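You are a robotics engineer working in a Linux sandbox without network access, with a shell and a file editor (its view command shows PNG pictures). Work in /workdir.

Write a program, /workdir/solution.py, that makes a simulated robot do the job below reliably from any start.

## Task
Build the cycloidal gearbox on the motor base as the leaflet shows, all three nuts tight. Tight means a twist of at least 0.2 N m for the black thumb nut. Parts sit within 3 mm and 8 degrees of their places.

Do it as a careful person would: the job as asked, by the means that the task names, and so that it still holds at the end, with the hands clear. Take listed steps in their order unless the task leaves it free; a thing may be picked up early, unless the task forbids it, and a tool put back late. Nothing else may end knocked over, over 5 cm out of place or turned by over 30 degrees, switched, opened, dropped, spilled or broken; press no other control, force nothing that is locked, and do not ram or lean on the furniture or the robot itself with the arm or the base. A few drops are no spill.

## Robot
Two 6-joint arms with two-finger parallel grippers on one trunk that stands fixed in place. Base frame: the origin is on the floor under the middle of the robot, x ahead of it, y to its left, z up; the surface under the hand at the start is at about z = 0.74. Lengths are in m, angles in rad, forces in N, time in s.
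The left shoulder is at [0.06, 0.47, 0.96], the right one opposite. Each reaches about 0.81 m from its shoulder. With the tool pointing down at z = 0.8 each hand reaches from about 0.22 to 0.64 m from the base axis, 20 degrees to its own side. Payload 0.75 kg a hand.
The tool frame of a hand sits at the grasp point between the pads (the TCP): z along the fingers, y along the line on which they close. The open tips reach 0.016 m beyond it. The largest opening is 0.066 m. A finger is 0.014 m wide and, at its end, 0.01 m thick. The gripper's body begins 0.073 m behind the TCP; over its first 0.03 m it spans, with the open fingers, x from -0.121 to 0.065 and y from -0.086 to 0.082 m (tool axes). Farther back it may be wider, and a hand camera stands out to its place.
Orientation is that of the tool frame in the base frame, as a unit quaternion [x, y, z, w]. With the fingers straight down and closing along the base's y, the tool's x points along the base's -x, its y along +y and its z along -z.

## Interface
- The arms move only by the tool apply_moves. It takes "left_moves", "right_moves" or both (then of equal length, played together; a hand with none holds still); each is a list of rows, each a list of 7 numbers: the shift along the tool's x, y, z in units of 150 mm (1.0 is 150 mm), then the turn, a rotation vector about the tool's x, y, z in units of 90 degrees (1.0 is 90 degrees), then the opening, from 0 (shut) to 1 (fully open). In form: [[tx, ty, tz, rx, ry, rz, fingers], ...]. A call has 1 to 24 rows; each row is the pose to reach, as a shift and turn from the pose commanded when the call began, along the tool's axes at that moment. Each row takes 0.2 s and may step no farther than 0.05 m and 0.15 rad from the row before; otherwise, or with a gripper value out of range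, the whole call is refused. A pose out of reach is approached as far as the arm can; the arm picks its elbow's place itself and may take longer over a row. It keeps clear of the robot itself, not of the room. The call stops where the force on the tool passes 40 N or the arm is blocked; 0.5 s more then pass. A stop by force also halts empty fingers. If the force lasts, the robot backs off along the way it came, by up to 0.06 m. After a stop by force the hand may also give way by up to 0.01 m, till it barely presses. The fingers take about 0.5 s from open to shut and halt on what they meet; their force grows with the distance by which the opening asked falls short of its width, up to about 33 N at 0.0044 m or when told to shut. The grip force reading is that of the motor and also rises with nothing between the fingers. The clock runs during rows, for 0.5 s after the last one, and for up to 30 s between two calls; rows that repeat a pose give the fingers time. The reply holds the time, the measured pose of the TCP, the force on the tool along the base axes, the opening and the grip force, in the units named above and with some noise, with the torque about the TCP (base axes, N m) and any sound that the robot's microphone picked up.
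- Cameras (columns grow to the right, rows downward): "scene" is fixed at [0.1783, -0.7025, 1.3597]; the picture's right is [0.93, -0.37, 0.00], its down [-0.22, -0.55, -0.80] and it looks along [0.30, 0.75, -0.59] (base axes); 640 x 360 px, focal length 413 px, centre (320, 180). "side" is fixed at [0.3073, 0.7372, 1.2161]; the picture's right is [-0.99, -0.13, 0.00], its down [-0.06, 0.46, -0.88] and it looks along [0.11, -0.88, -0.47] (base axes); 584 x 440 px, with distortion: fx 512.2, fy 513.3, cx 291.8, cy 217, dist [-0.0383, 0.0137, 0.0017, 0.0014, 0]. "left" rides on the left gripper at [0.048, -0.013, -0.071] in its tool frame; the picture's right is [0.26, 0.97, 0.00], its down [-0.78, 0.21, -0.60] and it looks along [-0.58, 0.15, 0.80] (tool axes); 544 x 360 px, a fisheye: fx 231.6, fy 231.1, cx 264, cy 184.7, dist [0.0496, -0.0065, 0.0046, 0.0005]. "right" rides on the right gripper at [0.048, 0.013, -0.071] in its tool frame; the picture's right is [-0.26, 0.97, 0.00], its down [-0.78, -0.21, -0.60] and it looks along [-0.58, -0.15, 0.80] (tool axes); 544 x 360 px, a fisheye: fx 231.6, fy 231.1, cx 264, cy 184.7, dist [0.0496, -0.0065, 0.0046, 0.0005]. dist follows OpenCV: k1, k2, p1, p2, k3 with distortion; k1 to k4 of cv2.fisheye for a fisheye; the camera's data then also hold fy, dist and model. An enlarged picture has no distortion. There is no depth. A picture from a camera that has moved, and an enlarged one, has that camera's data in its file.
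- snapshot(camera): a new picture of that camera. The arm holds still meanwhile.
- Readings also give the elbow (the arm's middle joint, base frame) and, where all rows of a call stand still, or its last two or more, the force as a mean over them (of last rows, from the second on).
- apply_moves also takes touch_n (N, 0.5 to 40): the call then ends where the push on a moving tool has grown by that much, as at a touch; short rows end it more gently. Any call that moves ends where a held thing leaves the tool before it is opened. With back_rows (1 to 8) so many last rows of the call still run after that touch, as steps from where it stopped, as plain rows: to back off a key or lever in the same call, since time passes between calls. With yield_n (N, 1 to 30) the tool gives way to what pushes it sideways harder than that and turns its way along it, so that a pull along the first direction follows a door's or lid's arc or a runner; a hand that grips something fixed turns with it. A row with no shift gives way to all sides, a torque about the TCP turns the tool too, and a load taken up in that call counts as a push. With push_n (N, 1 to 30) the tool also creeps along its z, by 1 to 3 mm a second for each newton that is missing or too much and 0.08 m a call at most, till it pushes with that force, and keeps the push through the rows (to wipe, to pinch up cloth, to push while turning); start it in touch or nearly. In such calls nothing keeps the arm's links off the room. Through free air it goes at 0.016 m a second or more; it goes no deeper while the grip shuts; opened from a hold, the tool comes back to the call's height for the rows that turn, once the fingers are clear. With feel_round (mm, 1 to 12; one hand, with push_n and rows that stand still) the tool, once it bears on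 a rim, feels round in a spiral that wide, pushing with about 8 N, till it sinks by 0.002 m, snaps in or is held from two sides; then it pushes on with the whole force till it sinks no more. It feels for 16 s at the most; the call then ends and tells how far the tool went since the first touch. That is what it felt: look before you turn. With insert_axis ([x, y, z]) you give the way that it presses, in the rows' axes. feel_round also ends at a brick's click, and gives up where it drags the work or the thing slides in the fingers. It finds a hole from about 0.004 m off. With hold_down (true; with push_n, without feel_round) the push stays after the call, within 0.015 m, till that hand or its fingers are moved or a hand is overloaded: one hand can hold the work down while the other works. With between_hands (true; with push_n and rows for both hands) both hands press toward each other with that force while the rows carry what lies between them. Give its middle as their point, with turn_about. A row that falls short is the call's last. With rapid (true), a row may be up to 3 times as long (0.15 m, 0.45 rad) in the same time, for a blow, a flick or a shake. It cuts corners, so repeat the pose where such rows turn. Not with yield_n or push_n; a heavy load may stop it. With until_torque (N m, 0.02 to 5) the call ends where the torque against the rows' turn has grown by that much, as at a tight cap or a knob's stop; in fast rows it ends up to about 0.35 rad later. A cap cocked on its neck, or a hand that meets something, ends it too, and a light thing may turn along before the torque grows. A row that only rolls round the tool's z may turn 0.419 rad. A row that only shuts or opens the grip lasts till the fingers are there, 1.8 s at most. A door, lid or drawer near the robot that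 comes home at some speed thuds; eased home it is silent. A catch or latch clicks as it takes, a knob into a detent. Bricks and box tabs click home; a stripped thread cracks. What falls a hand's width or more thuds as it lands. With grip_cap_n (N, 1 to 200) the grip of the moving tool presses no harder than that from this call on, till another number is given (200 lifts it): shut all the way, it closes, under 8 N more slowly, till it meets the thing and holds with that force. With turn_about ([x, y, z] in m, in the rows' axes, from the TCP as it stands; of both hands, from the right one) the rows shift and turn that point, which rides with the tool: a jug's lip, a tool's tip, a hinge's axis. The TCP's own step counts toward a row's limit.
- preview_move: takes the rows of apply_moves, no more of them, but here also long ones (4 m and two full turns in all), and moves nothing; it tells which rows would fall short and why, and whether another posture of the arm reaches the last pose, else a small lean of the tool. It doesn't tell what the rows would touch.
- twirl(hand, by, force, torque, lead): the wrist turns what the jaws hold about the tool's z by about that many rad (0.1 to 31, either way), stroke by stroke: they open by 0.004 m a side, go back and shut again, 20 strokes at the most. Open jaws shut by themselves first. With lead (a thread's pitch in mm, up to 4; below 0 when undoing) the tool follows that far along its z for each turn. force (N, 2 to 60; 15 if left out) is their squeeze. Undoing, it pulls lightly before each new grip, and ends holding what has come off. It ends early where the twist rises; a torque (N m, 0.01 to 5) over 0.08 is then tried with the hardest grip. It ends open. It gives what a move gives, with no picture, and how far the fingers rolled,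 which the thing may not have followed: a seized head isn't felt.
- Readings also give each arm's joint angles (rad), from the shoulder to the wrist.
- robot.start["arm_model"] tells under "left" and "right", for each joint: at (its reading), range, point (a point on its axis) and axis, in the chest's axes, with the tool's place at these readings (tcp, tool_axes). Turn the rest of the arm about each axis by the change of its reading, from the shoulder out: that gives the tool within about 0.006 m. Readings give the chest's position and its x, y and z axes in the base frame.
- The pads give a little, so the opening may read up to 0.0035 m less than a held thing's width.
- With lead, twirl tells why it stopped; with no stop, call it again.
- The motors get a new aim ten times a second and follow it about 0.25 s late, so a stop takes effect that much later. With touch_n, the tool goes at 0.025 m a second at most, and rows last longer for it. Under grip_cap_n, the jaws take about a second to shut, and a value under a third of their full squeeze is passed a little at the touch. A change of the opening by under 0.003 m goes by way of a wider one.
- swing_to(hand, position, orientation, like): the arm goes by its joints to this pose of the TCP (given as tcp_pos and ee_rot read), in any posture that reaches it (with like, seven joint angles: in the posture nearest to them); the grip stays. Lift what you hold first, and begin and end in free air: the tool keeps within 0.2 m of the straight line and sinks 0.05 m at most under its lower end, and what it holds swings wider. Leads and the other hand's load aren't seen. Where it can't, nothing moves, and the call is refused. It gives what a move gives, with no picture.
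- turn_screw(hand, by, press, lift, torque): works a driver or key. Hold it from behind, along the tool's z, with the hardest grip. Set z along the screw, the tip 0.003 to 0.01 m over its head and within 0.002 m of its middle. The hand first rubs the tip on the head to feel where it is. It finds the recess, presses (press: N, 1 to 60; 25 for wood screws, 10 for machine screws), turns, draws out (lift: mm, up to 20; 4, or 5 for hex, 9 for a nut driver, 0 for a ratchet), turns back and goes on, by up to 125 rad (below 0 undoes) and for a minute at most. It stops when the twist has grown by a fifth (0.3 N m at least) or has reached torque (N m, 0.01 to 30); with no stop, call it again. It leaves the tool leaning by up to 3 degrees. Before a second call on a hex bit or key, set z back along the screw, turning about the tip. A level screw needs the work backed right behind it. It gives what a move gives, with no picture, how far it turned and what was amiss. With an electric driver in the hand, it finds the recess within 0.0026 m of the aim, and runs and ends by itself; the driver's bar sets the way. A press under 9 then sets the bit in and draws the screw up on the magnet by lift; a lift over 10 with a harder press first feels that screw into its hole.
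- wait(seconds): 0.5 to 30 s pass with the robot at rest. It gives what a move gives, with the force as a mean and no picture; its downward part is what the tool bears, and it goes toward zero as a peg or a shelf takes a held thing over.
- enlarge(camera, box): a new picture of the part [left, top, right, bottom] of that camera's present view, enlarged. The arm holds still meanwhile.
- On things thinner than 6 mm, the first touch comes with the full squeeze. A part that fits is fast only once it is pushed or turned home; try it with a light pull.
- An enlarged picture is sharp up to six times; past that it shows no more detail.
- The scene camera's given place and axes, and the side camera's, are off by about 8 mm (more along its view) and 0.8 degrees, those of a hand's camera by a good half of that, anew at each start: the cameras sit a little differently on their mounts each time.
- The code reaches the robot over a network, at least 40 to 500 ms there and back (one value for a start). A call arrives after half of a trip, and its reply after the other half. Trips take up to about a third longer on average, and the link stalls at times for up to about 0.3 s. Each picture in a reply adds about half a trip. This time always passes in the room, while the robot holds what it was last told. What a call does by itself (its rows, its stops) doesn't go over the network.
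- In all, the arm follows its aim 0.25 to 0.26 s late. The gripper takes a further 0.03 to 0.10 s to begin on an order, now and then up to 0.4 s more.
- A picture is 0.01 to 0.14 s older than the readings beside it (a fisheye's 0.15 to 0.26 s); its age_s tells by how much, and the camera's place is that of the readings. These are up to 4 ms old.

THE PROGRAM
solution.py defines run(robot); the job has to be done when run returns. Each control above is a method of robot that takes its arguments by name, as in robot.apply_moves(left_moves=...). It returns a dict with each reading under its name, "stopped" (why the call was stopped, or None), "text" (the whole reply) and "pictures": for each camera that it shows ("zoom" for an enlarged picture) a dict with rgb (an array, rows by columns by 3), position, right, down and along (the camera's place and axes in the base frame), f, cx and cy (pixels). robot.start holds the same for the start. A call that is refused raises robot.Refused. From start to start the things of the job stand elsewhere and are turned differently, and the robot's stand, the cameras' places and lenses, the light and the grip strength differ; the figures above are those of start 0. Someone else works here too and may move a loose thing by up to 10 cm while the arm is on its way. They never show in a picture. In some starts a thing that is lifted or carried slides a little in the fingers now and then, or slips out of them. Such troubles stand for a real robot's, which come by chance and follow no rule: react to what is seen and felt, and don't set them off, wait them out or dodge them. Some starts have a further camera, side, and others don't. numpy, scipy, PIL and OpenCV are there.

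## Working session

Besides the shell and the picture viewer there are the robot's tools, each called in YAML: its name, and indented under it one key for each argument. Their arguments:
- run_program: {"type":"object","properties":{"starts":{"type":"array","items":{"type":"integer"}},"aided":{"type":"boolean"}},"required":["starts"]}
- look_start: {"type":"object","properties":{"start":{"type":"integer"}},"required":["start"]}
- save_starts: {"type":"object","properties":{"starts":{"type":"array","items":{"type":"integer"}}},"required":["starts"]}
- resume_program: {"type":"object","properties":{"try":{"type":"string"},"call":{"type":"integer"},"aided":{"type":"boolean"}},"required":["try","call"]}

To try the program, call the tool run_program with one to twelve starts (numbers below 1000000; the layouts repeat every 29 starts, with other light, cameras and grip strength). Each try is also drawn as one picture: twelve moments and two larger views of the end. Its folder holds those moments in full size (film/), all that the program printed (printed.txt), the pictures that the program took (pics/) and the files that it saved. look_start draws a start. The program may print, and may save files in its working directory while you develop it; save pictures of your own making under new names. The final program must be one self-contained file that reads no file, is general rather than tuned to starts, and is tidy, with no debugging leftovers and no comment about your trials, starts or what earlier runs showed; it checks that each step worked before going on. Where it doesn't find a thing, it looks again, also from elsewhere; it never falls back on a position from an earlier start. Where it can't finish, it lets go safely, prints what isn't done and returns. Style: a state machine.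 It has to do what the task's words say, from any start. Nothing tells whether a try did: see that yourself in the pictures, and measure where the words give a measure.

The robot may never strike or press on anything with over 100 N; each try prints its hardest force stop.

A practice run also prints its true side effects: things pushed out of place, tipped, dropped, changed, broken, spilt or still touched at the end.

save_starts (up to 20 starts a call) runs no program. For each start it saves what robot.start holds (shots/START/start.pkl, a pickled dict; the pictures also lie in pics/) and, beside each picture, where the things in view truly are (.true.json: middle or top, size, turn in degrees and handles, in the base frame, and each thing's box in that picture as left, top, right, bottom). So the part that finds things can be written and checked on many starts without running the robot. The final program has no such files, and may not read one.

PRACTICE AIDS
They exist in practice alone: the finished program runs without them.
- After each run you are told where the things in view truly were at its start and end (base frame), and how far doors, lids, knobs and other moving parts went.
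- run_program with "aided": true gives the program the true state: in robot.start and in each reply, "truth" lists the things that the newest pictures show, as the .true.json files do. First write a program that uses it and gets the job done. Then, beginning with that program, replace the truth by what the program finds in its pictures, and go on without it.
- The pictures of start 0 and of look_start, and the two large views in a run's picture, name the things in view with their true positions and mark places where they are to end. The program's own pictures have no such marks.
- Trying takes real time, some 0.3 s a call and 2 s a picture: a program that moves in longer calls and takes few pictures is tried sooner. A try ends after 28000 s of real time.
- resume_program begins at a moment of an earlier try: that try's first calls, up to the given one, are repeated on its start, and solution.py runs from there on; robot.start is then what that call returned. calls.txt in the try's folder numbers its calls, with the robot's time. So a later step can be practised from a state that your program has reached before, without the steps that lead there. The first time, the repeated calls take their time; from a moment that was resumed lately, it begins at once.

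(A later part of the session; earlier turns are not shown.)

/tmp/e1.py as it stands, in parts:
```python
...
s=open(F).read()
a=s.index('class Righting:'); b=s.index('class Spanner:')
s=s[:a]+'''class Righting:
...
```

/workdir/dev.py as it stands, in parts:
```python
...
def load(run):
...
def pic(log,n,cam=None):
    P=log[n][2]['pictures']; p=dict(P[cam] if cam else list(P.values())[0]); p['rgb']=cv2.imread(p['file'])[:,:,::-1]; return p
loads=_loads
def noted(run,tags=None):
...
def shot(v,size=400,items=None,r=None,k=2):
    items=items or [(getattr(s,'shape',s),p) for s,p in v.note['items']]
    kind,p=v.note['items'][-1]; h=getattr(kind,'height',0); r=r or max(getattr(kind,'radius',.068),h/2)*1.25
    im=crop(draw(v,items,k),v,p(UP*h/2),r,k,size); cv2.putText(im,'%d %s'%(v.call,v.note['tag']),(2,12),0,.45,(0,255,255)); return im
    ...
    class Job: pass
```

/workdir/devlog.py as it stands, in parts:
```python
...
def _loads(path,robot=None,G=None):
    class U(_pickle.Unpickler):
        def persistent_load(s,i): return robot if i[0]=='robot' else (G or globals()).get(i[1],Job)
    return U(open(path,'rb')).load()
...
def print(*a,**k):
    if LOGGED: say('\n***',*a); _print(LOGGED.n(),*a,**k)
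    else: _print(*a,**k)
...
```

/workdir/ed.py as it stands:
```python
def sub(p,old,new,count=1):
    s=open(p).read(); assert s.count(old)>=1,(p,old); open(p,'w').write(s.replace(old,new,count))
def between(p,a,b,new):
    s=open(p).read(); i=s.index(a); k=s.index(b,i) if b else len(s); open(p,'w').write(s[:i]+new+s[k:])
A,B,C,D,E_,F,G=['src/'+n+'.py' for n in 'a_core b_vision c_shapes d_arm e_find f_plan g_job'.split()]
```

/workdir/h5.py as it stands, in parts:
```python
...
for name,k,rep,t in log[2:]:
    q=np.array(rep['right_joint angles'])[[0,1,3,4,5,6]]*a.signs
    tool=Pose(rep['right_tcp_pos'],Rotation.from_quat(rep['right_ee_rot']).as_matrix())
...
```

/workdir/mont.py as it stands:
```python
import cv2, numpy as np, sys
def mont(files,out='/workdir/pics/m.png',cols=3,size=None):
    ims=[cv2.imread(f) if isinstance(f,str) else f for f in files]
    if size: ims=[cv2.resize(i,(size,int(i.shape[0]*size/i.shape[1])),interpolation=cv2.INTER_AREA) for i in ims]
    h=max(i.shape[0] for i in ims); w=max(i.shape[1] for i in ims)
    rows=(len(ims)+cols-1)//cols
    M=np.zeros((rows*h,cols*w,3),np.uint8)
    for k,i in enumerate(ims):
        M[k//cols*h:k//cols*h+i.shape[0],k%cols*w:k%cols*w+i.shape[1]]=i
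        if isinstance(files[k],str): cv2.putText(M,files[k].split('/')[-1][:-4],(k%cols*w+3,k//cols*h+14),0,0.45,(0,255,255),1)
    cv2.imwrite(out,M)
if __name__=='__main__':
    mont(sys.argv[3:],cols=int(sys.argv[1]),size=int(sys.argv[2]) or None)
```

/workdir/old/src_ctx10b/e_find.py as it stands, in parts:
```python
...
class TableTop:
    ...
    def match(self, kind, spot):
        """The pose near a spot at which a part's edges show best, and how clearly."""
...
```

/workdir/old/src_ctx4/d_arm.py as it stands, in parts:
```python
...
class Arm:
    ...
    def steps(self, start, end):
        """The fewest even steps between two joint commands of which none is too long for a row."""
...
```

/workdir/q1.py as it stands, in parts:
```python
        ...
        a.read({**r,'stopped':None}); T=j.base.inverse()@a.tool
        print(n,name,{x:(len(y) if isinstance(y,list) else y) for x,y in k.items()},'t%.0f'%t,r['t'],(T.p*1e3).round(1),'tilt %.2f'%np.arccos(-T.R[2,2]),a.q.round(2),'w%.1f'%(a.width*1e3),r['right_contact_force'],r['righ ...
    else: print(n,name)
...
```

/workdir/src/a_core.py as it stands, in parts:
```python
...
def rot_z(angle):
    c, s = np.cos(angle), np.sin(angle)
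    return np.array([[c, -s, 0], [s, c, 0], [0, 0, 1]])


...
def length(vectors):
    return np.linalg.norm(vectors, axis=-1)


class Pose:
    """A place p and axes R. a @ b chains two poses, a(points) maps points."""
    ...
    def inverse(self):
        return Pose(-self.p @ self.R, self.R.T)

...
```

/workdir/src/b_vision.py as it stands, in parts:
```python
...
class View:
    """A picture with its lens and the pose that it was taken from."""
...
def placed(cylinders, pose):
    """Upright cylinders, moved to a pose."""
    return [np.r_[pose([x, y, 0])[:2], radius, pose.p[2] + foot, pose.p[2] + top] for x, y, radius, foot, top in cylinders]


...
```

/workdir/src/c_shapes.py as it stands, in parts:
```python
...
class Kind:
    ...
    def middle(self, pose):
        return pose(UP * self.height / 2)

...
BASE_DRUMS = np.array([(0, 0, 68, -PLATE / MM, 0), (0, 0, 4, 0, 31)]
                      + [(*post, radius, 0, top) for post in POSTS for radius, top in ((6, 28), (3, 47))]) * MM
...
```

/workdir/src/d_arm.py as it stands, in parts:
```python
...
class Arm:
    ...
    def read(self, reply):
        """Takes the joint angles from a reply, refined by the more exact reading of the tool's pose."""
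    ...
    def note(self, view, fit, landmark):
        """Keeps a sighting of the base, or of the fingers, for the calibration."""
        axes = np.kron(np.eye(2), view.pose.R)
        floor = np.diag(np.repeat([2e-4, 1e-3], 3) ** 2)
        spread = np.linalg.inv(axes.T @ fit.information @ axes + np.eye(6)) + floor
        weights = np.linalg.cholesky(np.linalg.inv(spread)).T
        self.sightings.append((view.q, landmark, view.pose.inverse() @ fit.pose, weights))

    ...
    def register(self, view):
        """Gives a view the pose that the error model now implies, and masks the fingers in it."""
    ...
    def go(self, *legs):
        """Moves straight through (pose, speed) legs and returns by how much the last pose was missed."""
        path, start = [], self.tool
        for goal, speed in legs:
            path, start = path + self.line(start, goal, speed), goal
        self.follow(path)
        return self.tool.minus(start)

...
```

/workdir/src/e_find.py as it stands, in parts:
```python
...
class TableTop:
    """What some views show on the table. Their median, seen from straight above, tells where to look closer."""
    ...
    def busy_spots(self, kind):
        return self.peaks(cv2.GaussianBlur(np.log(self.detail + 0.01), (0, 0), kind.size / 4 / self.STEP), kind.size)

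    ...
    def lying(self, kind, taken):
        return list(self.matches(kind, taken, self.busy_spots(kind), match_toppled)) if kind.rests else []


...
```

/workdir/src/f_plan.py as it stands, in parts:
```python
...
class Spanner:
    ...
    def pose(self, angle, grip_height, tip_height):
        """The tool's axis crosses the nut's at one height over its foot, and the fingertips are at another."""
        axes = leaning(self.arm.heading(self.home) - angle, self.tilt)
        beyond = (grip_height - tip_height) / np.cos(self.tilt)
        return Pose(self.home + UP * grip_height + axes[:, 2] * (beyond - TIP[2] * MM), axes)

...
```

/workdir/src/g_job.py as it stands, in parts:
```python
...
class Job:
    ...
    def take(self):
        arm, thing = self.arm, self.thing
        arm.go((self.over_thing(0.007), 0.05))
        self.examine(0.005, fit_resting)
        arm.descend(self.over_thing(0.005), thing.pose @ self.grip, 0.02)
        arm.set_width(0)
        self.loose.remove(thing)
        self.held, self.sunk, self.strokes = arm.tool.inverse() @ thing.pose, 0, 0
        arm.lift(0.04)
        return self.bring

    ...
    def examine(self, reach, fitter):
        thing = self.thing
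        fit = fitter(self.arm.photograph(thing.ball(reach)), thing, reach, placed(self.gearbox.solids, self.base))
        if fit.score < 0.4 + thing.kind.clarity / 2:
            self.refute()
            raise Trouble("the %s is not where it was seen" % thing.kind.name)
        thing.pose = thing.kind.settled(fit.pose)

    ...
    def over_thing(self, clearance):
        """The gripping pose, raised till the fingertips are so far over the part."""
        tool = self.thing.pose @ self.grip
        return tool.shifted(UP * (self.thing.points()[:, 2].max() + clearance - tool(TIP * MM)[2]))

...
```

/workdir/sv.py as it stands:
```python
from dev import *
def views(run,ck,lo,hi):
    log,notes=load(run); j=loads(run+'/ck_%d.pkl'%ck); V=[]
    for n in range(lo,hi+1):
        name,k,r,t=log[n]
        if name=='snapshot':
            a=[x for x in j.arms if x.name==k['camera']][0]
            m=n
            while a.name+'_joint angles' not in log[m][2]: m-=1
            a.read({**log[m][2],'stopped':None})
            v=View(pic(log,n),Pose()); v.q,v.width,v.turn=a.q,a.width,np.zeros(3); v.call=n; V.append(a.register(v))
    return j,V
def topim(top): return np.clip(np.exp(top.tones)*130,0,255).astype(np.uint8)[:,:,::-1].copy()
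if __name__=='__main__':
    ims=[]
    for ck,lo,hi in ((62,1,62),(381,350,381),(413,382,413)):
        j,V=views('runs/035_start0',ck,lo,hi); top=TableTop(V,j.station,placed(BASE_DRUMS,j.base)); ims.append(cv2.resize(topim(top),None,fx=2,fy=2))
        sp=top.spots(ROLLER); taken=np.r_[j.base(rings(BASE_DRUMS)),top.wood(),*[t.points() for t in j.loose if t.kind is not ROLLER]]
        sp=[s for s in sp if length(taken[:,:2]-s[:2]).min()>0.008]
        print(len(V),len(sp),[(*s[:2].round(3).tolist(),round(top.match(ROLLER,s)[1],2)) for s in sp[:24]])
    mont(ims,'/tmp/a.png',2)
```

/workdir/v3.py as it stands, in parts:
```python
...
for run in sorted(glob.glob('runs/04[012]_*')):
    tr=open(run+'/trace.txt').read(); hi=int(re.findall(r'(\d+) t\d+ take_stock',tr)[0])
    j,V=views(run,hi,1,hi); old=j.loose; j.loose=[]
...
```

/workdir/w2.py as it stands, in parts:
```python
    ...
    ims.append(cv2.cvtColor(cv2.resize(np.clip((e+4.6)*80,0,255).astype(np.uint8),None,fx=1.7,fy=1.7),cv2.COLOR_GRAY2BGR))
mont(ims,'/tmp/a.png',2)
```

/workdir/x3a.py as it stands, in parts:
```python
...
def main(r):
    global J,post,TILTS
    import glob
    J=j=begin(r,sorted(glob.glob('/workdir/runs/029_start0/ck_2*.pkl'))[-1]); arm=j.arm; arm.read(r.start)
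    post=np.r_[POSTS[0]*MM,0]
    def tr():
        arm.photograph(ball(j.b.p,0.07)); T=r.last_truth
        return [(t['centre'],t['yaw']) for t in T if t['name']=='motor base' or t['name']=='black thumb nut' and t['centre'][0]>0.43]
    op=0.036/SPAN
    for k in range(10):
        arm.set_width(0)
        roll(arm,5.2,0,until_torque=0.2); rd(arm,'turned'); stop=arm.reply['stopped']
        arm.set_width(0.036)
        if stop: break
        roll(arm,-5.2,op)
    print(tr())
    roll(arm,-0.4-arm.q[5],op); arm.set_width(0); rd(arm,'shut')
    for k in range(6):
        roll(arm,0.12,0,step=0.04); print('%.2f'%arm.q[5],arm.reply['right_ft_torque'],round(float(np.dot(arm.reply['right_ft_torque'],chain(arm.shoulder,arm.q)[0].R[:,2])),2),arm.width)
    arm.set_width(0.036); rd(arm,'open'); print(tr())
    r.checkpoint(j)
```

```bash
cd /workdir && cat > show.py <<'E'
import sys,re
# show.py run lo hi [width]
w=int(sys.argv[4]) if len(sys.argv)>4 else 330
on=False
for l in open('runs/'+sys.argv[1]+'/trace.txt'):
    m=re.match(r'\s*(\d+) t\d+ ',l)
    if m: on=int(sys.argv[2])<=int(m.group(1))<=int(sys.argv[3])
    if on:
        l=re.sub(r' t\d+ ',' ',l.rstrip(),count=1)
        if 'take_stock' in l and len(sys.argv)>5: l=l.split('[')[0]+' '.join('%s %s,%s;'%x for x in re.findall(r"\('(\w+)', ([-\d.]+), ([-\d.]+)\)",l) if x[0][:2] in sys.argv[5] or 'L' in x[0])
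        if ' insert ' in l and len(sys.argv)>5: l=l[:60]
        if ' inspect ' in l and len(sys.argv)>5: l=re.sub(r'base.*seated','seated',l)
        l=re.sub(r'(TRUE \[.*\]) \1',r'\1',l)
        if len(sys.argv)>5: l=re.sub(r'(look [\d.]+(?: L[\d.]+)?) \([^)]*\)',r'\1',l)
        print(l[:w])
E
python3 show.py 045_start12 70 655 330 ca
```

```text
  72 recover w7.8
  76 survey TRUE [([0.575, 0.123, 0.749], 90)]
  108 search_gearbox ongear 0.40/1012 (-0.6,-1.1,0.1) lean 0.07
  108 take_stock ca 0.274,0.217;
108 choose plan left tilt 0.16 cost 1.7
  110 approach cam [0.274 0.217] look 0.24 look 0.23 look 0.49 L1.61 look 0.52 L1.54 look 0.23 L3.06
*** Setback: the cam is not where it was seen
  114 recover
  117 survey TRUE [([0.575, 0.123, 0.749], 90)]
  150 search_gearbox ongear 0.41/1017 (-0.3,-1.3,-0.0) lean 0.08
  150 take_stock 
150 choose
*** Setback: no cam is found
  150 recover
  153 survey TRUE [([0.575, 0.123, 0.749], 90)]
  185 search_gearbox ongear 0.41/1013 (-1.3,-0.2,0.2) lean 0.04
  185 take_stock caL 0.587,0.114;
185 choose rplan left tilt 0.30 cost 0.3
  185 approach cam [0.587 0.114] look 0.88 L1.57 look 0.47 look 0.88 L1.57 look 0.83 L1.57 look 0.58 L2.97 rplan left tilt 0.30 cost 0.2
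  188 take go (-0.6,-0.3,-0.0) look 0.88 L1.57 go (-0.5,0.3,-1.3) w16.8 go (-1.3,1.1,-3.9)
  193 bring hand 0.90 (-0.5,-0.1,0.1,5.6,2.0) rput lean 1.57 [ 0.289 -0.092  0.749] tilt 0.30 cost 0.4
  196 set_down hand 0.90 (-0.1,-0.0,0.1,1.1,3.2) go (-0.5,-0.0,-0.2) go (0.2,0.6,-1.3) go (0.8,-0.6,-0.3) go (0.5,-0.6,0.9) go (1.2,-1.8,4.9) w29.3 go (0.4,1.5,-3.4)
204 choose rplan right tilt -0.60 cost 0.6
  206 approach cam [ 0.289 -0.092] look 0.89 L1.59 look 0.60 look 0.89 L1.59 look 0.89 L1.56 look 0.63 L3.10 rplan right tilt -0.60 cost 0.5
  209 take go (-0.8,0.3,0.9) look 0.89 L1.55 go (-10.8,2.7,17.3) go (-10.2,1.8,16.3) go (-10.7,-4.0,9.4) go (-10.4,-6.2,8.2) go (-11.1,-9.9,7.6)
*** Setback: the fingers of the right hand do not get round the part
  217 recover
  220 survey TRUE [([0.281, -0.096, 0.749], 90)]
  254 take_stock caL 0.291,-0.096;
254 choose rplan right tilt -0.70 cost 0.6
  255 approach cam [ 0.291 -0.096] look 0.86 L1.59 look 0.57 look 0.86 L1.59 look 0.86 L1.56 look 0.61 L3.11 rplan right tilt -0.70 cost 0.9
  258 take go (-0.7,0.2,-0.9) look 0.91 L1.57
*** Setback: the right arm cannot take a pose
*** SKIP cam
263 choose plan left tilt 0.00 cost 0.0
  265 approach roller [0.533 0.318] look 0.78 look 0.79 look 0.29 L1.58 plan left tilt 0.00 cost 0.0
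  268 take go (-0.9,0.2,-1.1) look 0.81 go (-0.1,-0.5,0.6) w8.4 go (-0.6,0.6,-1.1) go (1.0,0.7,-2.4) w0.1
*** DROP roller 1 [0.5186 0.2735 0.9029]
*** Setback: dropped
  276 recover w7.9
  280 survey TRUE [([0.535, 0.283, 0.745], 90)]
  313 search_gearbox ongear 0.50/140 (-29.6,51.8,-2.8) lean 0.08
  313 take_stock roL 0.54,0.263;
313 choose rplan left tilt 2.64 cost inf
  314 approach roller [0.53  0.299] look 0.62 L1.57 look 0.09 look 0.80 L1.58 rplan left tilt 3.14 cost inf look 0.84 L1.56 look 0.33 look 0.84 L1.56 rplan left tilt 2.64 cost inf look 0.83 L1.55 look 0.34 look 0.61 L1.59 rplan left tilt -0.50 cost 1.5
  323 take go (1.4,-0.1,-0.1) look 0.84 L1.52 go (0.9,-2.2,-1.2) go (-0.9,-0.5,-1.9) w7.8 go (-1.2,1.8,-2.3)
  329 bring hand 0.84 (0.8,-1.5,3.6,48.8,6.7) rput lean 0.01 [ 0.347 -0.101  0.74 ] tilt 1.11 cost 2.9
  332 set_down hand 0.85 (-0.1,-0.1,0.4,-2.8,-4.2) go (-1.6,1.5,-1.1) go (-0.9,1.0,-1.6) go (-0.7,1.7,-1.7) go (-0.5,0.9,0.2) go (-0.3,-1.2,4.1) w22.2 go (0.2,0.7,-2.6)
340 choose plan left tilt 0.00 cost 0.0
  340 approach roller [0.474 0.321] look 0.80 look 0.80 look 0.24 L1.56 plan left tilt 0.00 cost 0.0
  343 take go (-1.9,2.2,-1.7) look 0.81 go (1.7,-0.5,0.8) w8.5 go (-1.4,0.4,-2.3)
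  348 bring hand 0.89 (-0.3,0.5,-0.2,-0.7,0.2) seat 0.0
  350 insert hand 0.83 (-0.1,0.1,-0.0,-0.8,0.0) base 0.72/54
  360 inspect seated 0.77 (-0.0,-0.0,-0.1,-0.0)
*** BUILT roller
361 choose plan left tilt 0.07 cost 0.0
  361 approach roller [0.527 0.145] look 0.78 look 0.78 look 0.32 L1.60 plan left tilt 0.08 cost 0.0
  363 take go (0.4,0.9,-1.0) look 0.82 go (-0.1,0.1,-1.5) w8.6 go (-1.1,0.4,-3.0) w18.4 w0.0
*** DROP roller 0 [0.5277 0.142  0.8186]
*** Setback: dropped
  370 recover w8.1
  374 survey TRUE [([0.521, 0.121, 0.745], 90), ([0.42, 0.11, 0.812], 0)]
  407 search_gearbox ongear 0.57/189 (-26.9,47.4,-4.8) lean 0.04
  407 take_stock roL 0.534,0.135; roL 0.29,-0.12;
407 choose rplan right tilt -0.50 cost 1.3
  407 approach roller [ 0.29 -0.12] look 0.54 L1.58 look 0.40 look 0.56 L1.56 rplan right tilt -0.50 cost 1.2
  409 take go (-0.3,-0.8,-1.0) look 0.54 L1.55
*** Setback: the roller is not where it was seen
  411 recover
  414 survey TRUE [([0.521, 0.121, 0.745], 90), ([0.42, 0.11, 0.812], 0)]
  447 search_gearbox ongear 0.44/136 (-29.3,50.6,-1.4) lean 0.09
  447 take_stock 
447 choose plan left tilt 0.00 cost 0.0
  447 approach roller [0.404 0.194] look 0.73 look 0.73 look 0.38 L1.57 plan left tilt 0.02 cost 0.0
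  449 take go (0.2,0.7,-0.1) look 0.80 go (1.0,-1.2,0.2) w8.3 go (-1.2,1.4,-1.9)
  454 bring hand 0.88 (0.0,0.1,-0.1,-0.5,-0.2) seat 0.1
  457 insert hand 0.87 (0.0,0.1,0.2,2.6,0.0) base 0.73/629 (
  467 inspect seated 0.70 (0.2,-0.0,-0.3,-0.0)
*** BUILT roller
468 choose plan left tilt 0.00 cost 0.2
  468 approach roller [0.384 0.356] look 0.78 look 0.79 look 0.25 L1.59 plan left tilt 0.00 cost 0.2
  471 take go (1.6,-0.4,1.3) look 0.83 go (1.4,-0.4,1.3) w8.5 go (-1.6,0.5,-1.6) w18.6 w0.0
*** DROP roller 0 [0.3862 0.3564 0.8206]
*** Setback: dropped
  478 recover w8.3
  482 survey TRUE [([0.367, 0.348, 0.745], 90), ([0.406, 0.047, 0.812], 0), ([0.521, 0.121, 0.745], 90), ([0.42, 0.11, 0.812], 0)]
  515 search_gearbox ongear 0.42/212 (-27.0,-54.1,-1.6) lean 0.02
  515 take_stock roL 0.388,0.355; roL 0.534,0.132;
515 choose rplan left tilt -0.50 cost 1.1
  516 approach roller [0.388 0.355] look 0.59 L1.57 look 0.67 look 0.58 L1.58 plan left tilt 0.00 cost 0.2 look 0.20 look 0.18 look 0.80 L1.53 rplan left tilt -0.50 cost 3.2 look 0.60 L1.61 look 0.52 look 0.58 L1.61 rplan left tilt -0.50 cost 9.0
  525 take go (-1.5,-0.1,1.0) look 0.53 L1.57
*** Setback: the roller is not where it was seen
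  527 recover
  530 survey TRUE [([0.366, 0.351, 0.745], 90), ([0.406, 0.047, 0.812], 0), ([0.521, 0.121, 0.745], 90), ([0.42, 0.11, 0.812], 0)]
  563 search_gearbox ongear 0.46/162 (-29.4,53.4,-0.2) lean 0.14
  563 take_stock roL 0.389,0.355;
563 choose rplan left tilt -0.50 cost 1.9
  565 approach roller [0.389 0.355] look 0.54 L1.57 look 0.66 look 0.68 L1.61 rplan left tilt -0.50 cost 5.4
  568 take go (-1.1,0.7,-0.3) look 0.57 L1.57 go (-0.2,-1.1,7.5) go (0.0,-1.0,7.5)
*** Setback: stopped in row 6 (left hand): the force on the tool passed its limit at 45 N (the readings are from after the stop); the commanded pose is now the measured one
  573 recover
  576 survey TRUE [([0.371, 0.346, 0.745], 90), ([0.406, 0.047, 0.812], 0), ([0.521, 0.121, 0.745], 90), ([0.42, 0.11, 0.812], 0)]
  609 take_stock roL 0.534,0.135;
609 choose rplan left tilt 2.44 cost inf
  611 approach roller [0.524 0.099] look 0.55 L1.54 look 0.45 look 0.50 L1.61 rplan left tilt -0.70 cost 1.7
  614 take go (0.9,0.8,-0.2) look 0.84 L1.57 go (0.2,0.2,1.3) w8.7 go (-0.3,0.7,-3.9)
  619 bring hand 0.87 (0.3,-1.3,0.9,10.6,9.4) rput lean 0.01 [ 0.327 -0.001  0.74 ] tilt 0.88 cost 1.2
  622 set_down hand 0.84 (0.1,-0.1,-0.2,-12.8,-5.0) go (0.2,-0.2,-0.6) go (-0.2,0.2,-0.9) go (-1.0,0.4,-1.4) go (-0.6,0.5,0.7) go (0.4,-1.4,4.6) w22.5 go (-0.9,-0.5,-3.2)
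630 choose plan left tilt 0.00 cost 0.1
  630 approach roller [ 0.327 -0.001] look 0.82 look 0.81 look 0.41 L1.56 plan left tilt 0.00 cost 0.0
  633 take go (1.4,-1.2,-1.3) look 0.85 go (-0.9,-0.2,-1.9) w8.5 go (-0.6,1.4,-2.7)
  638 bring hand 0.87 (-0.5,-0.3,-0.8,1.8,0.0) seat 0.1
  641 insert hand 0.82 (0.2,0.1,-0.4,-4.9,-0.0) base 0.74/74
  651 inspect seated 0.70 (0.3,0.2,-0.5,-0.0)
*** BUILT roller
652 choose plan left tilt 0.31 cost 0.3
  652 approach nut [ 0.4  -0.07] look 0.84 look 0.84 look 0.66 L0.77 look 0.54 L0.80 look 0.52 L1.53 look 0.46 L1.56 look 0.56 L3.05 plan left tilt 0.31 cost 0.3
  655 take go (-0.9,0.5,-0.9) look 0.87 go (-1.5,4.0,-5.7) go (0.3,-2.1,0.7) w24.4 go (-1.0,1.0,-2.9) w34.6 w0.0
*** DROP nut 0 [ 0.3983 -0.0701  0.8086]
*** Setback: dropped
```

```bash
cd /workdir && cat > q9.py <<'E'
from dev import *
# best look per picture
run='runs/'+sys.argv[1]; V={}
for v in noted(run,['look']):
    if any(int(a)<=v.call<=int(b) for a,b in zip(sys.argv[2::2],sys.argv[3::2])) and (v.call not in V or v.note['score']>V[v.call].note['score']): V[v.call]=v
ims=[]
for v in V.values():
    im=shot(v,300,r=0.04); cv2.putText(im,'%.2f'%v.note['score'],(2,28),0,.45,(0,255,255)); ims.append(im)
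mont(ims,'/tmp/a.png',min(5,len(ims)))
E
python3 q9.py 045_start12 407 411 516 570 611 616; python3 - <<'E'
from dev import *
log,_=loads('runs/045_start12/log.pkl')
for n in (210,211,212,213,216,217,258,259,260):
    name,k,r,t=log[n]; print(n,name,str(r.get('text',r))[:260].replace('\n',' | '), r.get('right_joint angles'), r.get('right_contact_force'))
E
```

```text
210 apply_moves t: 643.6 | left_tcp_pos: [0.2505, 0.4129, 1.0614] | left_ee_rot: [0.075, 0.996, -0.041, -0.012] | left_contact_force: [2.0, -0.7, 0.6] | left_ft_torque: [-0.04, -0.03, 0.02] | left_width: 0.0294 | left_gripper_force: 0.0 | left_joint angles: [0.206, -0.525, 0.0, 2.059, 0.08 [1.173, 0.956, 0.0, 1.098, -0.264, 1.597, -0.518] [0.9, 2.6, 3.0]
211 enlarge 7.35 times; it has an f, cx and cy of its own None None
212 apply_moves t: 648.3 | left_tcp_pos: [0.2504, 0.4129, 1.0615] | left_ee_rot: [0.075, 0.996, -0.041, -0.012] | left_contact_force: [1.9, -0.5, 0.4] | left_ft_torque: [-0.06, -0.07, 0.03] | left_width: 0.0294 | left_gripper_force: 0.0 | left_joint angles: [0.206, -0.525, 0.0, 2.059, 0.08 [1.093, 1.122, 0.0, 0.798, -0.093, 1.878, -0.77] [-8.1, -17.0, 3.7]
213 apply_moves t: 651.6 | left_tcp_pos: [0.2503, 0.4129, 1.0616] | left_ee_rot: [0.075, 0.996, -0.041, -0.012] | left_contact_force: [1.6, -0.8, 0.4] | left_ft_torque: [-0.07, 0.01, 0.0] | left_width: 0.0294 | left_gripper_force: 0.0 | left_joint angles: [0.206, -0.527, 0.0, 2.059, 0.086, [1.079, 1.168, 0.0, 0.716, -0.014, 1.96, -0.848] [1.9, 18.1, 6.8]
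216 apply_moves t: 659.3 | left_tcp_pos: [0.2502, 0.413, 1.0618] | left_ee_rot: [0.075, 0.996, -0.041, -0.011] | left_contact_force: [1.8, 0.0, 0.0] | left_ft_torque: [0.0, -0.01, 0.05] | left_width: 0.0294 | left_gripper_force: 0.1 | left_joint angles: [0.206, -0.527, 0.0, 2.059, 0.086, 1 [1.066, 1.183, 0.0, 0.737, -0.023, 1.946, -0.86] [1.9, 11.3, 0.0]
217 apply_moves t: 661.7 | left_tcp_pos: [0.2502, 0.413, 1.0618] | left_ee_rot: [0.075, 0.996, -0.041, -0.011] | left_contact_force: [1.4, 0.3, 0.7] | left_ft_torque: [0.02, -0.02, -0.01] | left_width: 0.0294 | left_gripper_force: 0.1 | left_joint angles: [0.206, -0.527, 0.0, 2.059, 0.086, [1.065, 1.18, 0.0, 0.747, -0.017, 1.941, -0.85] [7.8, 19.2, 11.0]
258 enlarge 5.98 times; it has an f, cx and cy of its own None None
259 apply_moves t: 800.5 | left_tcp_pos: [0.2511, 0.4131, 1.0603] | left_ee_rot: [0.077, 0.996, -0.04, -0.015] | left_contact_force: [3.4, -0.4, -0.2] | left_ft_torque: [-0.02, -0.05, 0.0] | left_width: 0.0658 | left_gripper_force: 0.0 | left_joint angles: [0.206, -0.518, 0.0, 2.059, 0.082 [1.19, 0.997, 0.0, 1.073, -0.293, 1.682, -0.48] [1.7, 2.4, 3.0]
260 enlarge 7.27 times; it has an f, cx and cy of its own None None
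```

View /tmp/a.png

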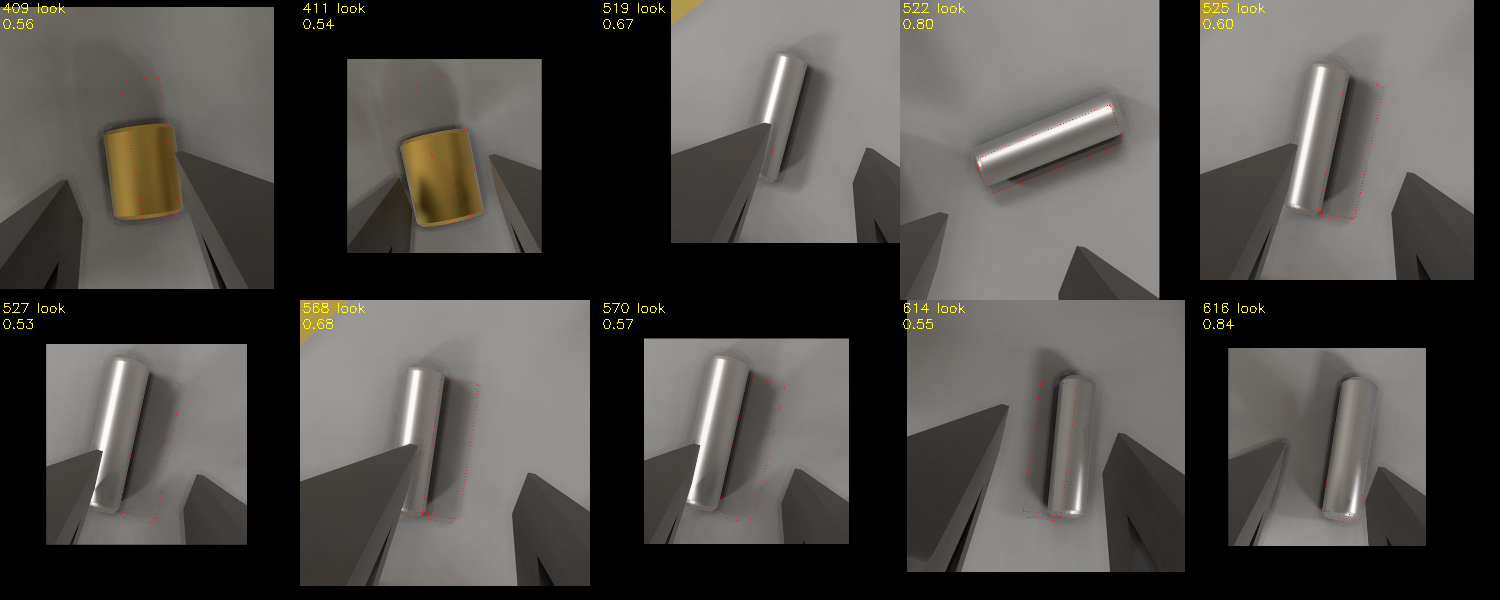

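```bash
cd /workdir && python3 - <<'E'
from dev import *
log,_=loads('runs/045_start12/log.pkl'); j=loads('runs/045_start12/ck_204.pkl'); a=j.arms[0]
for n in (209,210,212,213,214,215,216,217,259):
    name,k,r,t=log[n]
    if 'right_joint angles' not in r: continue
    a.read({**r,'stopped':None}); T=a.tool
    print(n,name,len(k.get('right_moves',[])),T.p,T.R[:,2],T.R[:,0],'housing',T([-.121,0,-.085]),'q',a.q,r['right_contact_force'],r['right_ft_torque'],'|',r['text'].split('chest axes')[-1][-160:].replace('\n',' '))
print([(t.kind.name,t.pose.p.round(3)) for t in j.loose if length(t.pose.p[:2]-[.33,-.05])<.25])
E
ls runs/045_start12/film; sed -n '208,220p' runs/045_start12/calls.txt | cut -c1-200
```

```text
210 apply_moves 6 [ 0.2866 -0.0736  0.7787] [ 0.1022 -0.549  -0.8295] [ 0.1535 -0.8152  0.5584] housing [0.2594 0.0717 0.7816] q [ 1.1722  0.9561  1.097  -0.2637  1.5963 -0.5176] [0.9, 2.6, 3.0] [-0.17, 0.15, -0.1] | : [[1.0, 0.0, 0.0], [0.0, 1.0, 0.0], [0.0, 0.0, 1.0]]
212 apply_moves 14 [ 0.2886 -0.0731  0.7773] [-0.16   -0.602  -0.7823] [ 0.3326 -0.7791  0.5314] housing [0.2619 0.0724 0.7795] q [ 1.0925  1.1217  0.7967 -0.0925  1.8768 -0.7691] [-8.1, -17.0, 3.7] [0.18, -0.19, 0.03] | : [[1.0, 0.0, 0.0], [0.0, 1.0, 0.0], [0.0, 0.0, 1.0]]
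213 apply_moves 13 [ 0.2803 -0.0705  0.7785] [-0.2544 -0.5988 -0.7594] [ 0.41   -0.778   0.4761] housing [0.2523 0.0746 0.7854] q [ 1.0779  1.1673  0.7154 -0.014   1.9596 -0.8479] [1.9, 18.1, 6.8] [0.7, -1.25, 0.7] | : [[1.0, 0.0, 0.0003], [0.0, 1.0, 0.0], [-0.0003, 0.0, 1.0]]
214 apply_moves 9 [ 0.2808 -0.0714  0.7776] [-0.2501 -0.6043 -0.7565] [ 0.4224 -0.7711  0.4764] housing [0.251  0.0733 0.7842] q [ 1.0785  1.1707  0.7137 -0.0205  1.9619 -0.8619] [-2.1, 8.5, 5.9] [0.36, -0.74, 0.55] | : [[1.0, 0.0, 0.0002], [0.0, 1.0, 0.0], [-0.0002, 0.0, 1.0]]
215 apply_moves 10 [ 0.2833 -0.0789  0.7676] [-0.2668 -0.6184 -0.7392] [ 0.4161 -0.7657  0.4904] housing [0.2556 0.0663 0.7711] q [ 1.066   1.1903  0.7205 -0.0206  1.9616 -0.8589] [-14.8, -18.0, 13.3] [1.43, -1.3, 0.4] | : [[1.0, 0.0, 0.0003], [0.0, 1.0, 0.0001], [-0.0003, -0.0001, 1.0]]
216 apply_moves 8 [ 0.2836 -0.0794  0.7664] [-0.2629 -0.6146 -0.7437] [ 0.4153 -0.7679  0.4877] housing [0.2557 0.0658 0.7706] q [ 1.0657  1.1829  0.7368 -0.0222  1.9457 -0.8595] [1.9, 11.3, 0.0] [0.29, -0.45, 0.31] | : [[1.0, 0.0, 0.0001], [0.0, 1.0, 0.0], [-0.0001, 0.0, 1.0]]
217 apply_moves 8 [ 0.2829 -0.0801  0.7659] [-0.2686 -0.6124 -0.7435] [ 0.4068 -0.7718  0.4888] housing [0.2565 0.0654 0.7699] q [ 1.0641  1.1794  0.7461 -0.0168  1.9407 -0.8497] [7.8, 19.2, 11.0] [0.12, -0.42, 0.18] | : [[1.0, 0.0, 0.0001], [0.0, 1.0, -0.0003], [-0.0001, 0.0003, 1.0]]
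259 apply_moves 6 [ 0.2795 -0.0844  0.7755] [ 0.107  -0.6321 -0.7675] [ 0.1218 -0.7577  0.6411] housing [0.2557 0.0611 0.7631] q [ 1.1899  0.9964  1.0727 -0.2934  1.682  -0.4795] [1.7, 2.4, 3.0] [-0.25, 0.02, -0.01] | : [[1.0, 0.0, 0.0], [0.0, 1.0, 0.0], [0.0, 0.0, 1.0]]
[('cover', array([ 0.533, -0.12 ,  0.74 ])), ('nut', array([ 0.401, -0.07 ,  0.74 ])), ('nut', array([ 0.48 , -0.232,  0.74 ])), ('nut', array([ 0.332, -0.23 ,  0.74 ])), ('cam', array([ 0.289, -0.092,  0.749]))]
00_0s.png
01_45s.png
02_103s.png
03_187s.png
04_324s.png
05_467s.png
06_770s.png
07_1144s.png
08_1413s.png
09_1657s.png
10_2043s.png
11_2333s.png
208 617.6 s apply_moves
209 617.8 s enlarge
210 643.6 s apply_moves
211 643.8 s enlarge
212 648.3 s apply_moves
213 651.6 s apply_moves
214 654.2 s apply_moves
215 657.0 s apply_moves
216 659.3 s apply_moves
217 661.7 s apply_moves
218 663.0 s wait
219 665.7 s apply_moves
220 666.8 s swing_to
```

```bash
cd /workdir && python3 - <<'E'
from ed import *
sub(G,'''        arm, thing = self.arm, self.thing
        arm.go((self.over_thing(0.007), 0.05))
        self.examine(0.005, fit_resting)
''','''        """Takes a last look and grips the part. Each is round where it is gripped, so its turn need not move the hand."""
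        arm, thing, before = self.arm, self.thing, self.thing.pose
        arm.go((self.over_thing(0.007), 0.05))
        self.examine(0.005, fit_resting)
        self.grip = Pose(R=rot_z(-(before.inverse() @ thing.pose).yaw)) @ self.grip
''')
E
cat > ab0.py <<'E'
from sv import *
import re
NAME={'cam':'brass cam','roller':'steel roller','nut':'black thumb nut','flange':'purple output flange','disc':'green lobed disc','cover':'clear cover'}
class X(Job):
    extra=np.zeros((0,3))
    def occupied(s,without=None): return np.r_[Job.occupied(s,without),s.extra]
def surveys(run):
    tr=open(run+'/trace.txt').read(); log,notes=load(run); st=[(int(a),b) for a,b in re.findall(r'(\d+) t\d+ (\w+)',tr)]
    for i,(lo,name) in enumerate(st):
        if name!='survey' or st[i+1][1] not in('search_gearbox','take_stock'): continue
        hi=st[i+1][0]; ck=[a for a,b in st[:i] if b=='recover'][-1]
        yield lo,hi,ck,log
def rebuild(run,lo,hi,ck,log):
    j=_loads(run+'/ck_%d.pkl'%ck,G=globals()); V=[]; T={}
    for m in range(lo+1,hi+1):
        name,k,r,t=log[m]; tt=r.get('truth') or []
        for x in (tt.get('things',[]) if isinstance(tt,dict) else tt): T[(x['name'],*np.round(x['centre'][:2],2))]=x
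        if name=='snapshot':
            a=[x for x in j.arms if x.name==k['camera']][0]; q=m
            while a.name+'_joint angles' not in log[q][2]: q-=1
            a.read({**log[q][2],'stopped':None})
            v=View(pic(log,m),Pose()); v.q,v.width,v.turn=a.q,a.width,np.zeros(3); v.call=m; V.append(a.register(v))
    return j,V,list(T.values())
from dev import _loads
def cases(runs):
    for run in runs:
        for lo,hi,ck,log in surveys(run):
            j,V,T=rebuild(run,lo,hi,ck,log); kind=j.steps[0][0].kind
            off=j.base.p[:2]-[x for x in T if x['name']=='motor base'][0]['centre'][:2] if any(x['name']=='motor base' for x in T) else np.zeros(2)
            L=[x for x in T if x['name']==NAME[kind.name] and x['tilt']>20]
            yield run[-7:]+':%d'%lo,j,V,kind,[(np.r_[np.array(x['centre'][:2])+off,x['centre'][2]],x) for x in L]
RUNS=sorted(glob.glob('runs/045_*'))
E
cat > ab1.py <<'E'
from ab0 import *
for name,j,V,kind,L in cases(RUNS[int(sys.argv[1])::2]):
    if not L: continue
    top=TableTop(V,j.station,placed(BASE_DRUMS,j.base)); taken=j.occupied(); t=time.time()
    spots=[s for s in top.busy_spots(kind) if length(taken[:,:2]-s[:2]).min()>0.008]; M=top.lying(kind,taken); o=[]
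    for p,x in L:
        d=[length(s[:2]-p[:2]) for s in spots]; k=int(np.argmin(d))
        m=[(c,length(kind.middle(q)[:2]-p[:2])) for c,q in M if length(kind.middle(q)[:2]-p[:2])<0.02]
        o.append('%s t%d spot#%d/%d d%.0f match %s'%(p.round(3),x['tilt'],k,len(spots),d[k]*1e3,['%.2f d%.0f'%(c,e*1e3) for c,e in m]))
    ph=sorted([(round(c,2),*(kind.middle(q)[:2]).round(2).tolist()) for c,q in M if min(length(kind.middle(q)[:2]-p[:2]) for p,x in L)>0.02],reverse=True)[:3]
    print(name,kind.name,' | '.join(o),'PH',ph,'%.0fs'%(time.time()-t),flush=True)
E
(timeout 560 python3 ab1.py 0 > /tmp/b0.txt 2>&1 &); timeout 560 python3 ab1.py 1 > /tmp/b1.txt 2>&1; sleep 20; cat /tmp/b0.txt /tmp/b1.txt
```

```text
start12:76 cam [0.577 0.122 0.749] t90 spot#7/111 d11 match ['0.78 d0'] PH [(np.float64(0.59), 0.27, 0.22), (np.float64(0.57), 0.28, 0.25), (np.float64(0.54), 0.31, 0.31)] 10s
start12:117 cam [0.577 0.123 0.749] t90 spot#9/104 d10 match ['0.59 d1'] PH [(np.float64(0.63), 0.28, 0.25), (np.float64(0.62), 0.27, 0.22), (np.float64(0.6), 0.31, 0.24)] 9s
start12:153 cam [0.577 0.123 0.749] t90 spot#11/110 d7 match ['0.75 d2', '0.59 d3'] PH [(np.float64(0.56), 0.31, 0.27), (np.float64(0.56), 0.27, 0.22), (np.float64(0.53), 0.31, 0.24)] 10s
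start12:220 cam [ 0.282 -0.097  0.749] t90 spot#102/106 d73 match [] PH [(np.float64(0.64), 0.28, 0.25), (np.float64(0.61), 0.31, 0.24), (np.float64(0.61), 0.27, 0.22)] 10s
start12:280 roller [0.537 0.282 0.745] t90 spot#7/79 d12 match ['1.33 d2'] PH [(np.float64(1.09), 0.51, 0.44), (np.float64(1.01), 0.23, 0.39), (np.float64(0.7), 0.38, 0.45)] 14s
start12:374 roller [0.523 0.121 0.745] t90 spot#3/75 d3 match ['1.62 d7'] PH [(np.float64(1.2), 0.29, -0.1), (np.float64(1.06), 0.34, 0.08), (np.float64(1.0), 0.23, 0.39)] 14s
start12:414 roller [0.523 0.121 0.745] t90 spot#37/80 d59 match [] PH [(np.float64(1.24), 0.28, -0.1), (np.float64(0.82), 0.49, 0.44), (np.float64(0.8), 0.38, 0.45)] 15s
start12:482 roller [0.369 0.348 0.745] t90 spot#1/76 d11 match ['1.86 d7'] | [0.523 0.121 0.745] t90 spot#4/76 d5 match ['1.64 d9'] PH [(np.float64(1.27), 0.28, -0.1), (np.float64(0.96), 0.49, 0.44), (np.float64(0.79), 0.27, 0.34)] 15s
start12:530 roller [0.368 0.351 0.745] t90 spot#3/74 d12 match ['1.91 d9'] | [0.523 0.121 0.745] t90 spot#38/74 d59 match [] PH [(np.float64(1.2), 0.28, -0.1), (np.float64(1.03), 0.35, -0.11), (np.float64(0.82), 0.34, 0.08)] 16s
start12:576 roller [0.373 0.346 0.745] t90 spot#49/74 d47 match [] | [0.523 0.121 0.745] t90 spot#3/74 d7 match ['1.54 d7'] PH [(np.float64(1.07), 0.28, -0.1), (np.float64(0.85), 0.22, 0.39), (np.float64(0.82), 0.51, 0.44)] 15s
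_start5:247 roller [ 0.271 -0.038  0.745] t90 spot#24/79 d6 match ['1.31 d2'] PH [(np.float64(1.09), 0.27, 0.24), (np.float64(1.01), 0.53, 0.29), (np.float64(0.76), 0.32, 0.19)] 14s
_start5:315 roller [ 0.295 -0.113  0.745] t90 spot#5/69 d5 match ['1.65 d8'] PH [(np.float64(1.05), 0.53, 0.29), (np.float64(0.96), 0.27, -0.38), (np.float64(0.94), 0.55, 0.29)] 15s
_start5:366 roller [ 0.261 -0.104  0.745] t90 spot#5/79 d6 match ['1.55 d11'] PH [(np.float64(1.07), 0.53, 0.29), (np.float64(0.91), 0.55, 0.29), (np.float64(0.86), 0.52, -0.11)] 17s
_start4:81 cam [0.319 0.022 0.749] t90 spot#8/93 d8 match ['0.69 d1'] PH [(np.float64(0.72), 0.36, 0.26), (np.float64(0.68), 0.36, 0.18), (np.float64(0.68), 0.32, 0.17)] 9s
_start4:123 cam [0.319 0.022 0.749] t90 spot#11/93 d6 match ['0.43 d2'] PH [(np.float64(0.68), 0.36, 0.22), (np.float64(0.67), 0.36, 0.18), (np.float64(0.65), 0.57, 0.4)] 10s
_start4:160 cam [0.319 0.022 0.749] t90 spot#10/96 d8 match ['0.69 d1'] PH [(np.float64(0.66), 0.36, 0.22), (np.float64(0.66), 0.36, 0.18), (np.float64(0.64), 0.44, 0.42)] 11s
_start4:197 cam [0.319 0.022 0.749] t90 spot#8/89 d8 match ['0.69 d2'] PH [(np.float64(0.68), 0.36, 0.26), (np.float64(0.67), 0.36, 0.22), (np.float64(0.66), 0.36, 0.18)] 11s
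_start4:250 roller [ 0.308 -0.066  0.745] t90 spot#3/76 d3 match ['1.71 d4'] PH [(np.float64(1.16), 0.53, 0.01), (np.float64(1.0), 0.54, 0.39), (np.float64(0.99), 0.55, 0.39)] 16s
_start4:346 roller [0.482 0.053 0.809] t90 spot#57/66 d49 match [] PH [(np.float64(1.3), 0.56, 0.39), (np.float64(1.27), 0.53, 0.39), (np.float64(1.06), 0.32, 0.02)] 14s
_start4:440 roller [ 0.357 -0.011  0.745] t90 spot#8/60 d14 match ['0.98 d2'] PH [(np.float64(1.38), 0.56, 0.4), (np.float64(1.38), 0.54, 0.39), (np.float64(0.76), 0.52, -0.01)] 15s
_start4:479 roller [ 0.357 -0.011  0.745] t90 spot#8/60 d13 match ['1.09 d2'] PH [(np.float64(1.45), 0.53, 0.39), (np.float64(0.98), 0.51, -0.02), (np.float64(0.87), 0.32, 0.29)] 16s
_start4:593 nut [0.295 0.136 0.748] t180 spot#10/84 d18 match ['0.28 d10'] PH [(np.float64(0.82), 0.32, 0.02), (np.float64(0.64), 0.44, 0.42), (np.float64(0.59), 0.36, 0.22)] 16s
_start4:708 nut [ 0.634 -0.065  0.751] t47 spot#9/82 d10 match ['1.03 d3', '0.59 d4'] PH [(np.float64(0.79), 0.32, 0.02), (np.float64(0.75), 0.44, 0.42), (np.float64(0.56), 0.36, 0.22)] 14s
_start4:745 nut [ 0.634 -0.065  0.751] t47 spot#8/81 d11 match ['1.05 d4'] PH [(np.float64(0.83), 0.32, 0.02), (np.float64(0.64), 0.43, 0.42), (np.float64(0.53), 0.36, 0.22)] 14s
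_start4:786 nut [ 0.634 -0.065  0.751] t47 spot#8/81 d10 match ['1.02 d3'] PH [(np.float64(0.83), 0.44, 0.41), (np.float64(0.83), 0.32, 0.02), (np.float64(0.58), 0.36, 0.22)] 16s
_start4:829 nut [ 0.634 -0.065  0.751] t47 spot#14/89 d10 match ['1.03 d3', '0.54 d2'] PH [(np.float64(0.81), 0.32, 0.02), (np.float64(0.78), 0.44, 0.41), (np.float64(0.55), 0.26, -0.11)] 17s
_start9:125 roller [0.381 0.015 0.745] t90 spot#9/55 d5 match ['1.87 d4'] PH [(np.float64(1.09), 0.53, 0.29), (np.float64(0.98), 0.56, 0.29), (np.float64(0.95), 0.61, -0.15)] 15s
_start9:172 roller [0.373 0.021 0.745] t90 spot#44/52 d43 match [] PH [(np.float64(1.21), 0.53, 0.29), (np.float64(1.03), 0.55, 0.29), (np.float64(0.95), 0.39, -0.07)] 15s
_start9:210 roller [0.374 0.021 0.745] t90 spot#17/65 d7 match ['1.78 d3'] PH [(np.float64(1.08), 0.53, 0.29), (np.float64(1.05), 0.39, -0.07), (np.float64(1.0), 0.53, -0.09)] 14s
_start9:304 roller [ 0.464 -0.046  0.809] t90 spot#16/51 d55 match [] | [0.414 0.145 0.758] t180 spot#45/51 d47 match [] PH [(np.float64(1.46), 0.53, 0.29), (np.float64(1.23), 0.55, 0.29), (np.float64(0.83), 0.51, -0.13)] 15s
_start9:415 roller [0.414 0.145 0.758] t180 spot#47/57 d47 match [] PH [(np.float64(1.4), 0.44, 0.08), (np.float64(1.16), 0.53, 0.29), (np.float64(0.91), 0.55, 0.29)] 14s
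_start9:462 roller [0.414 0.146 0.758] t180 spot#50/57 d47 match [] PH [(np.float64(1.09), 0.52, -0.08), (np.float64(1.08), 0.48, 0.19), (np.float64(1.06), 0.53, 0.29)] 15s
```

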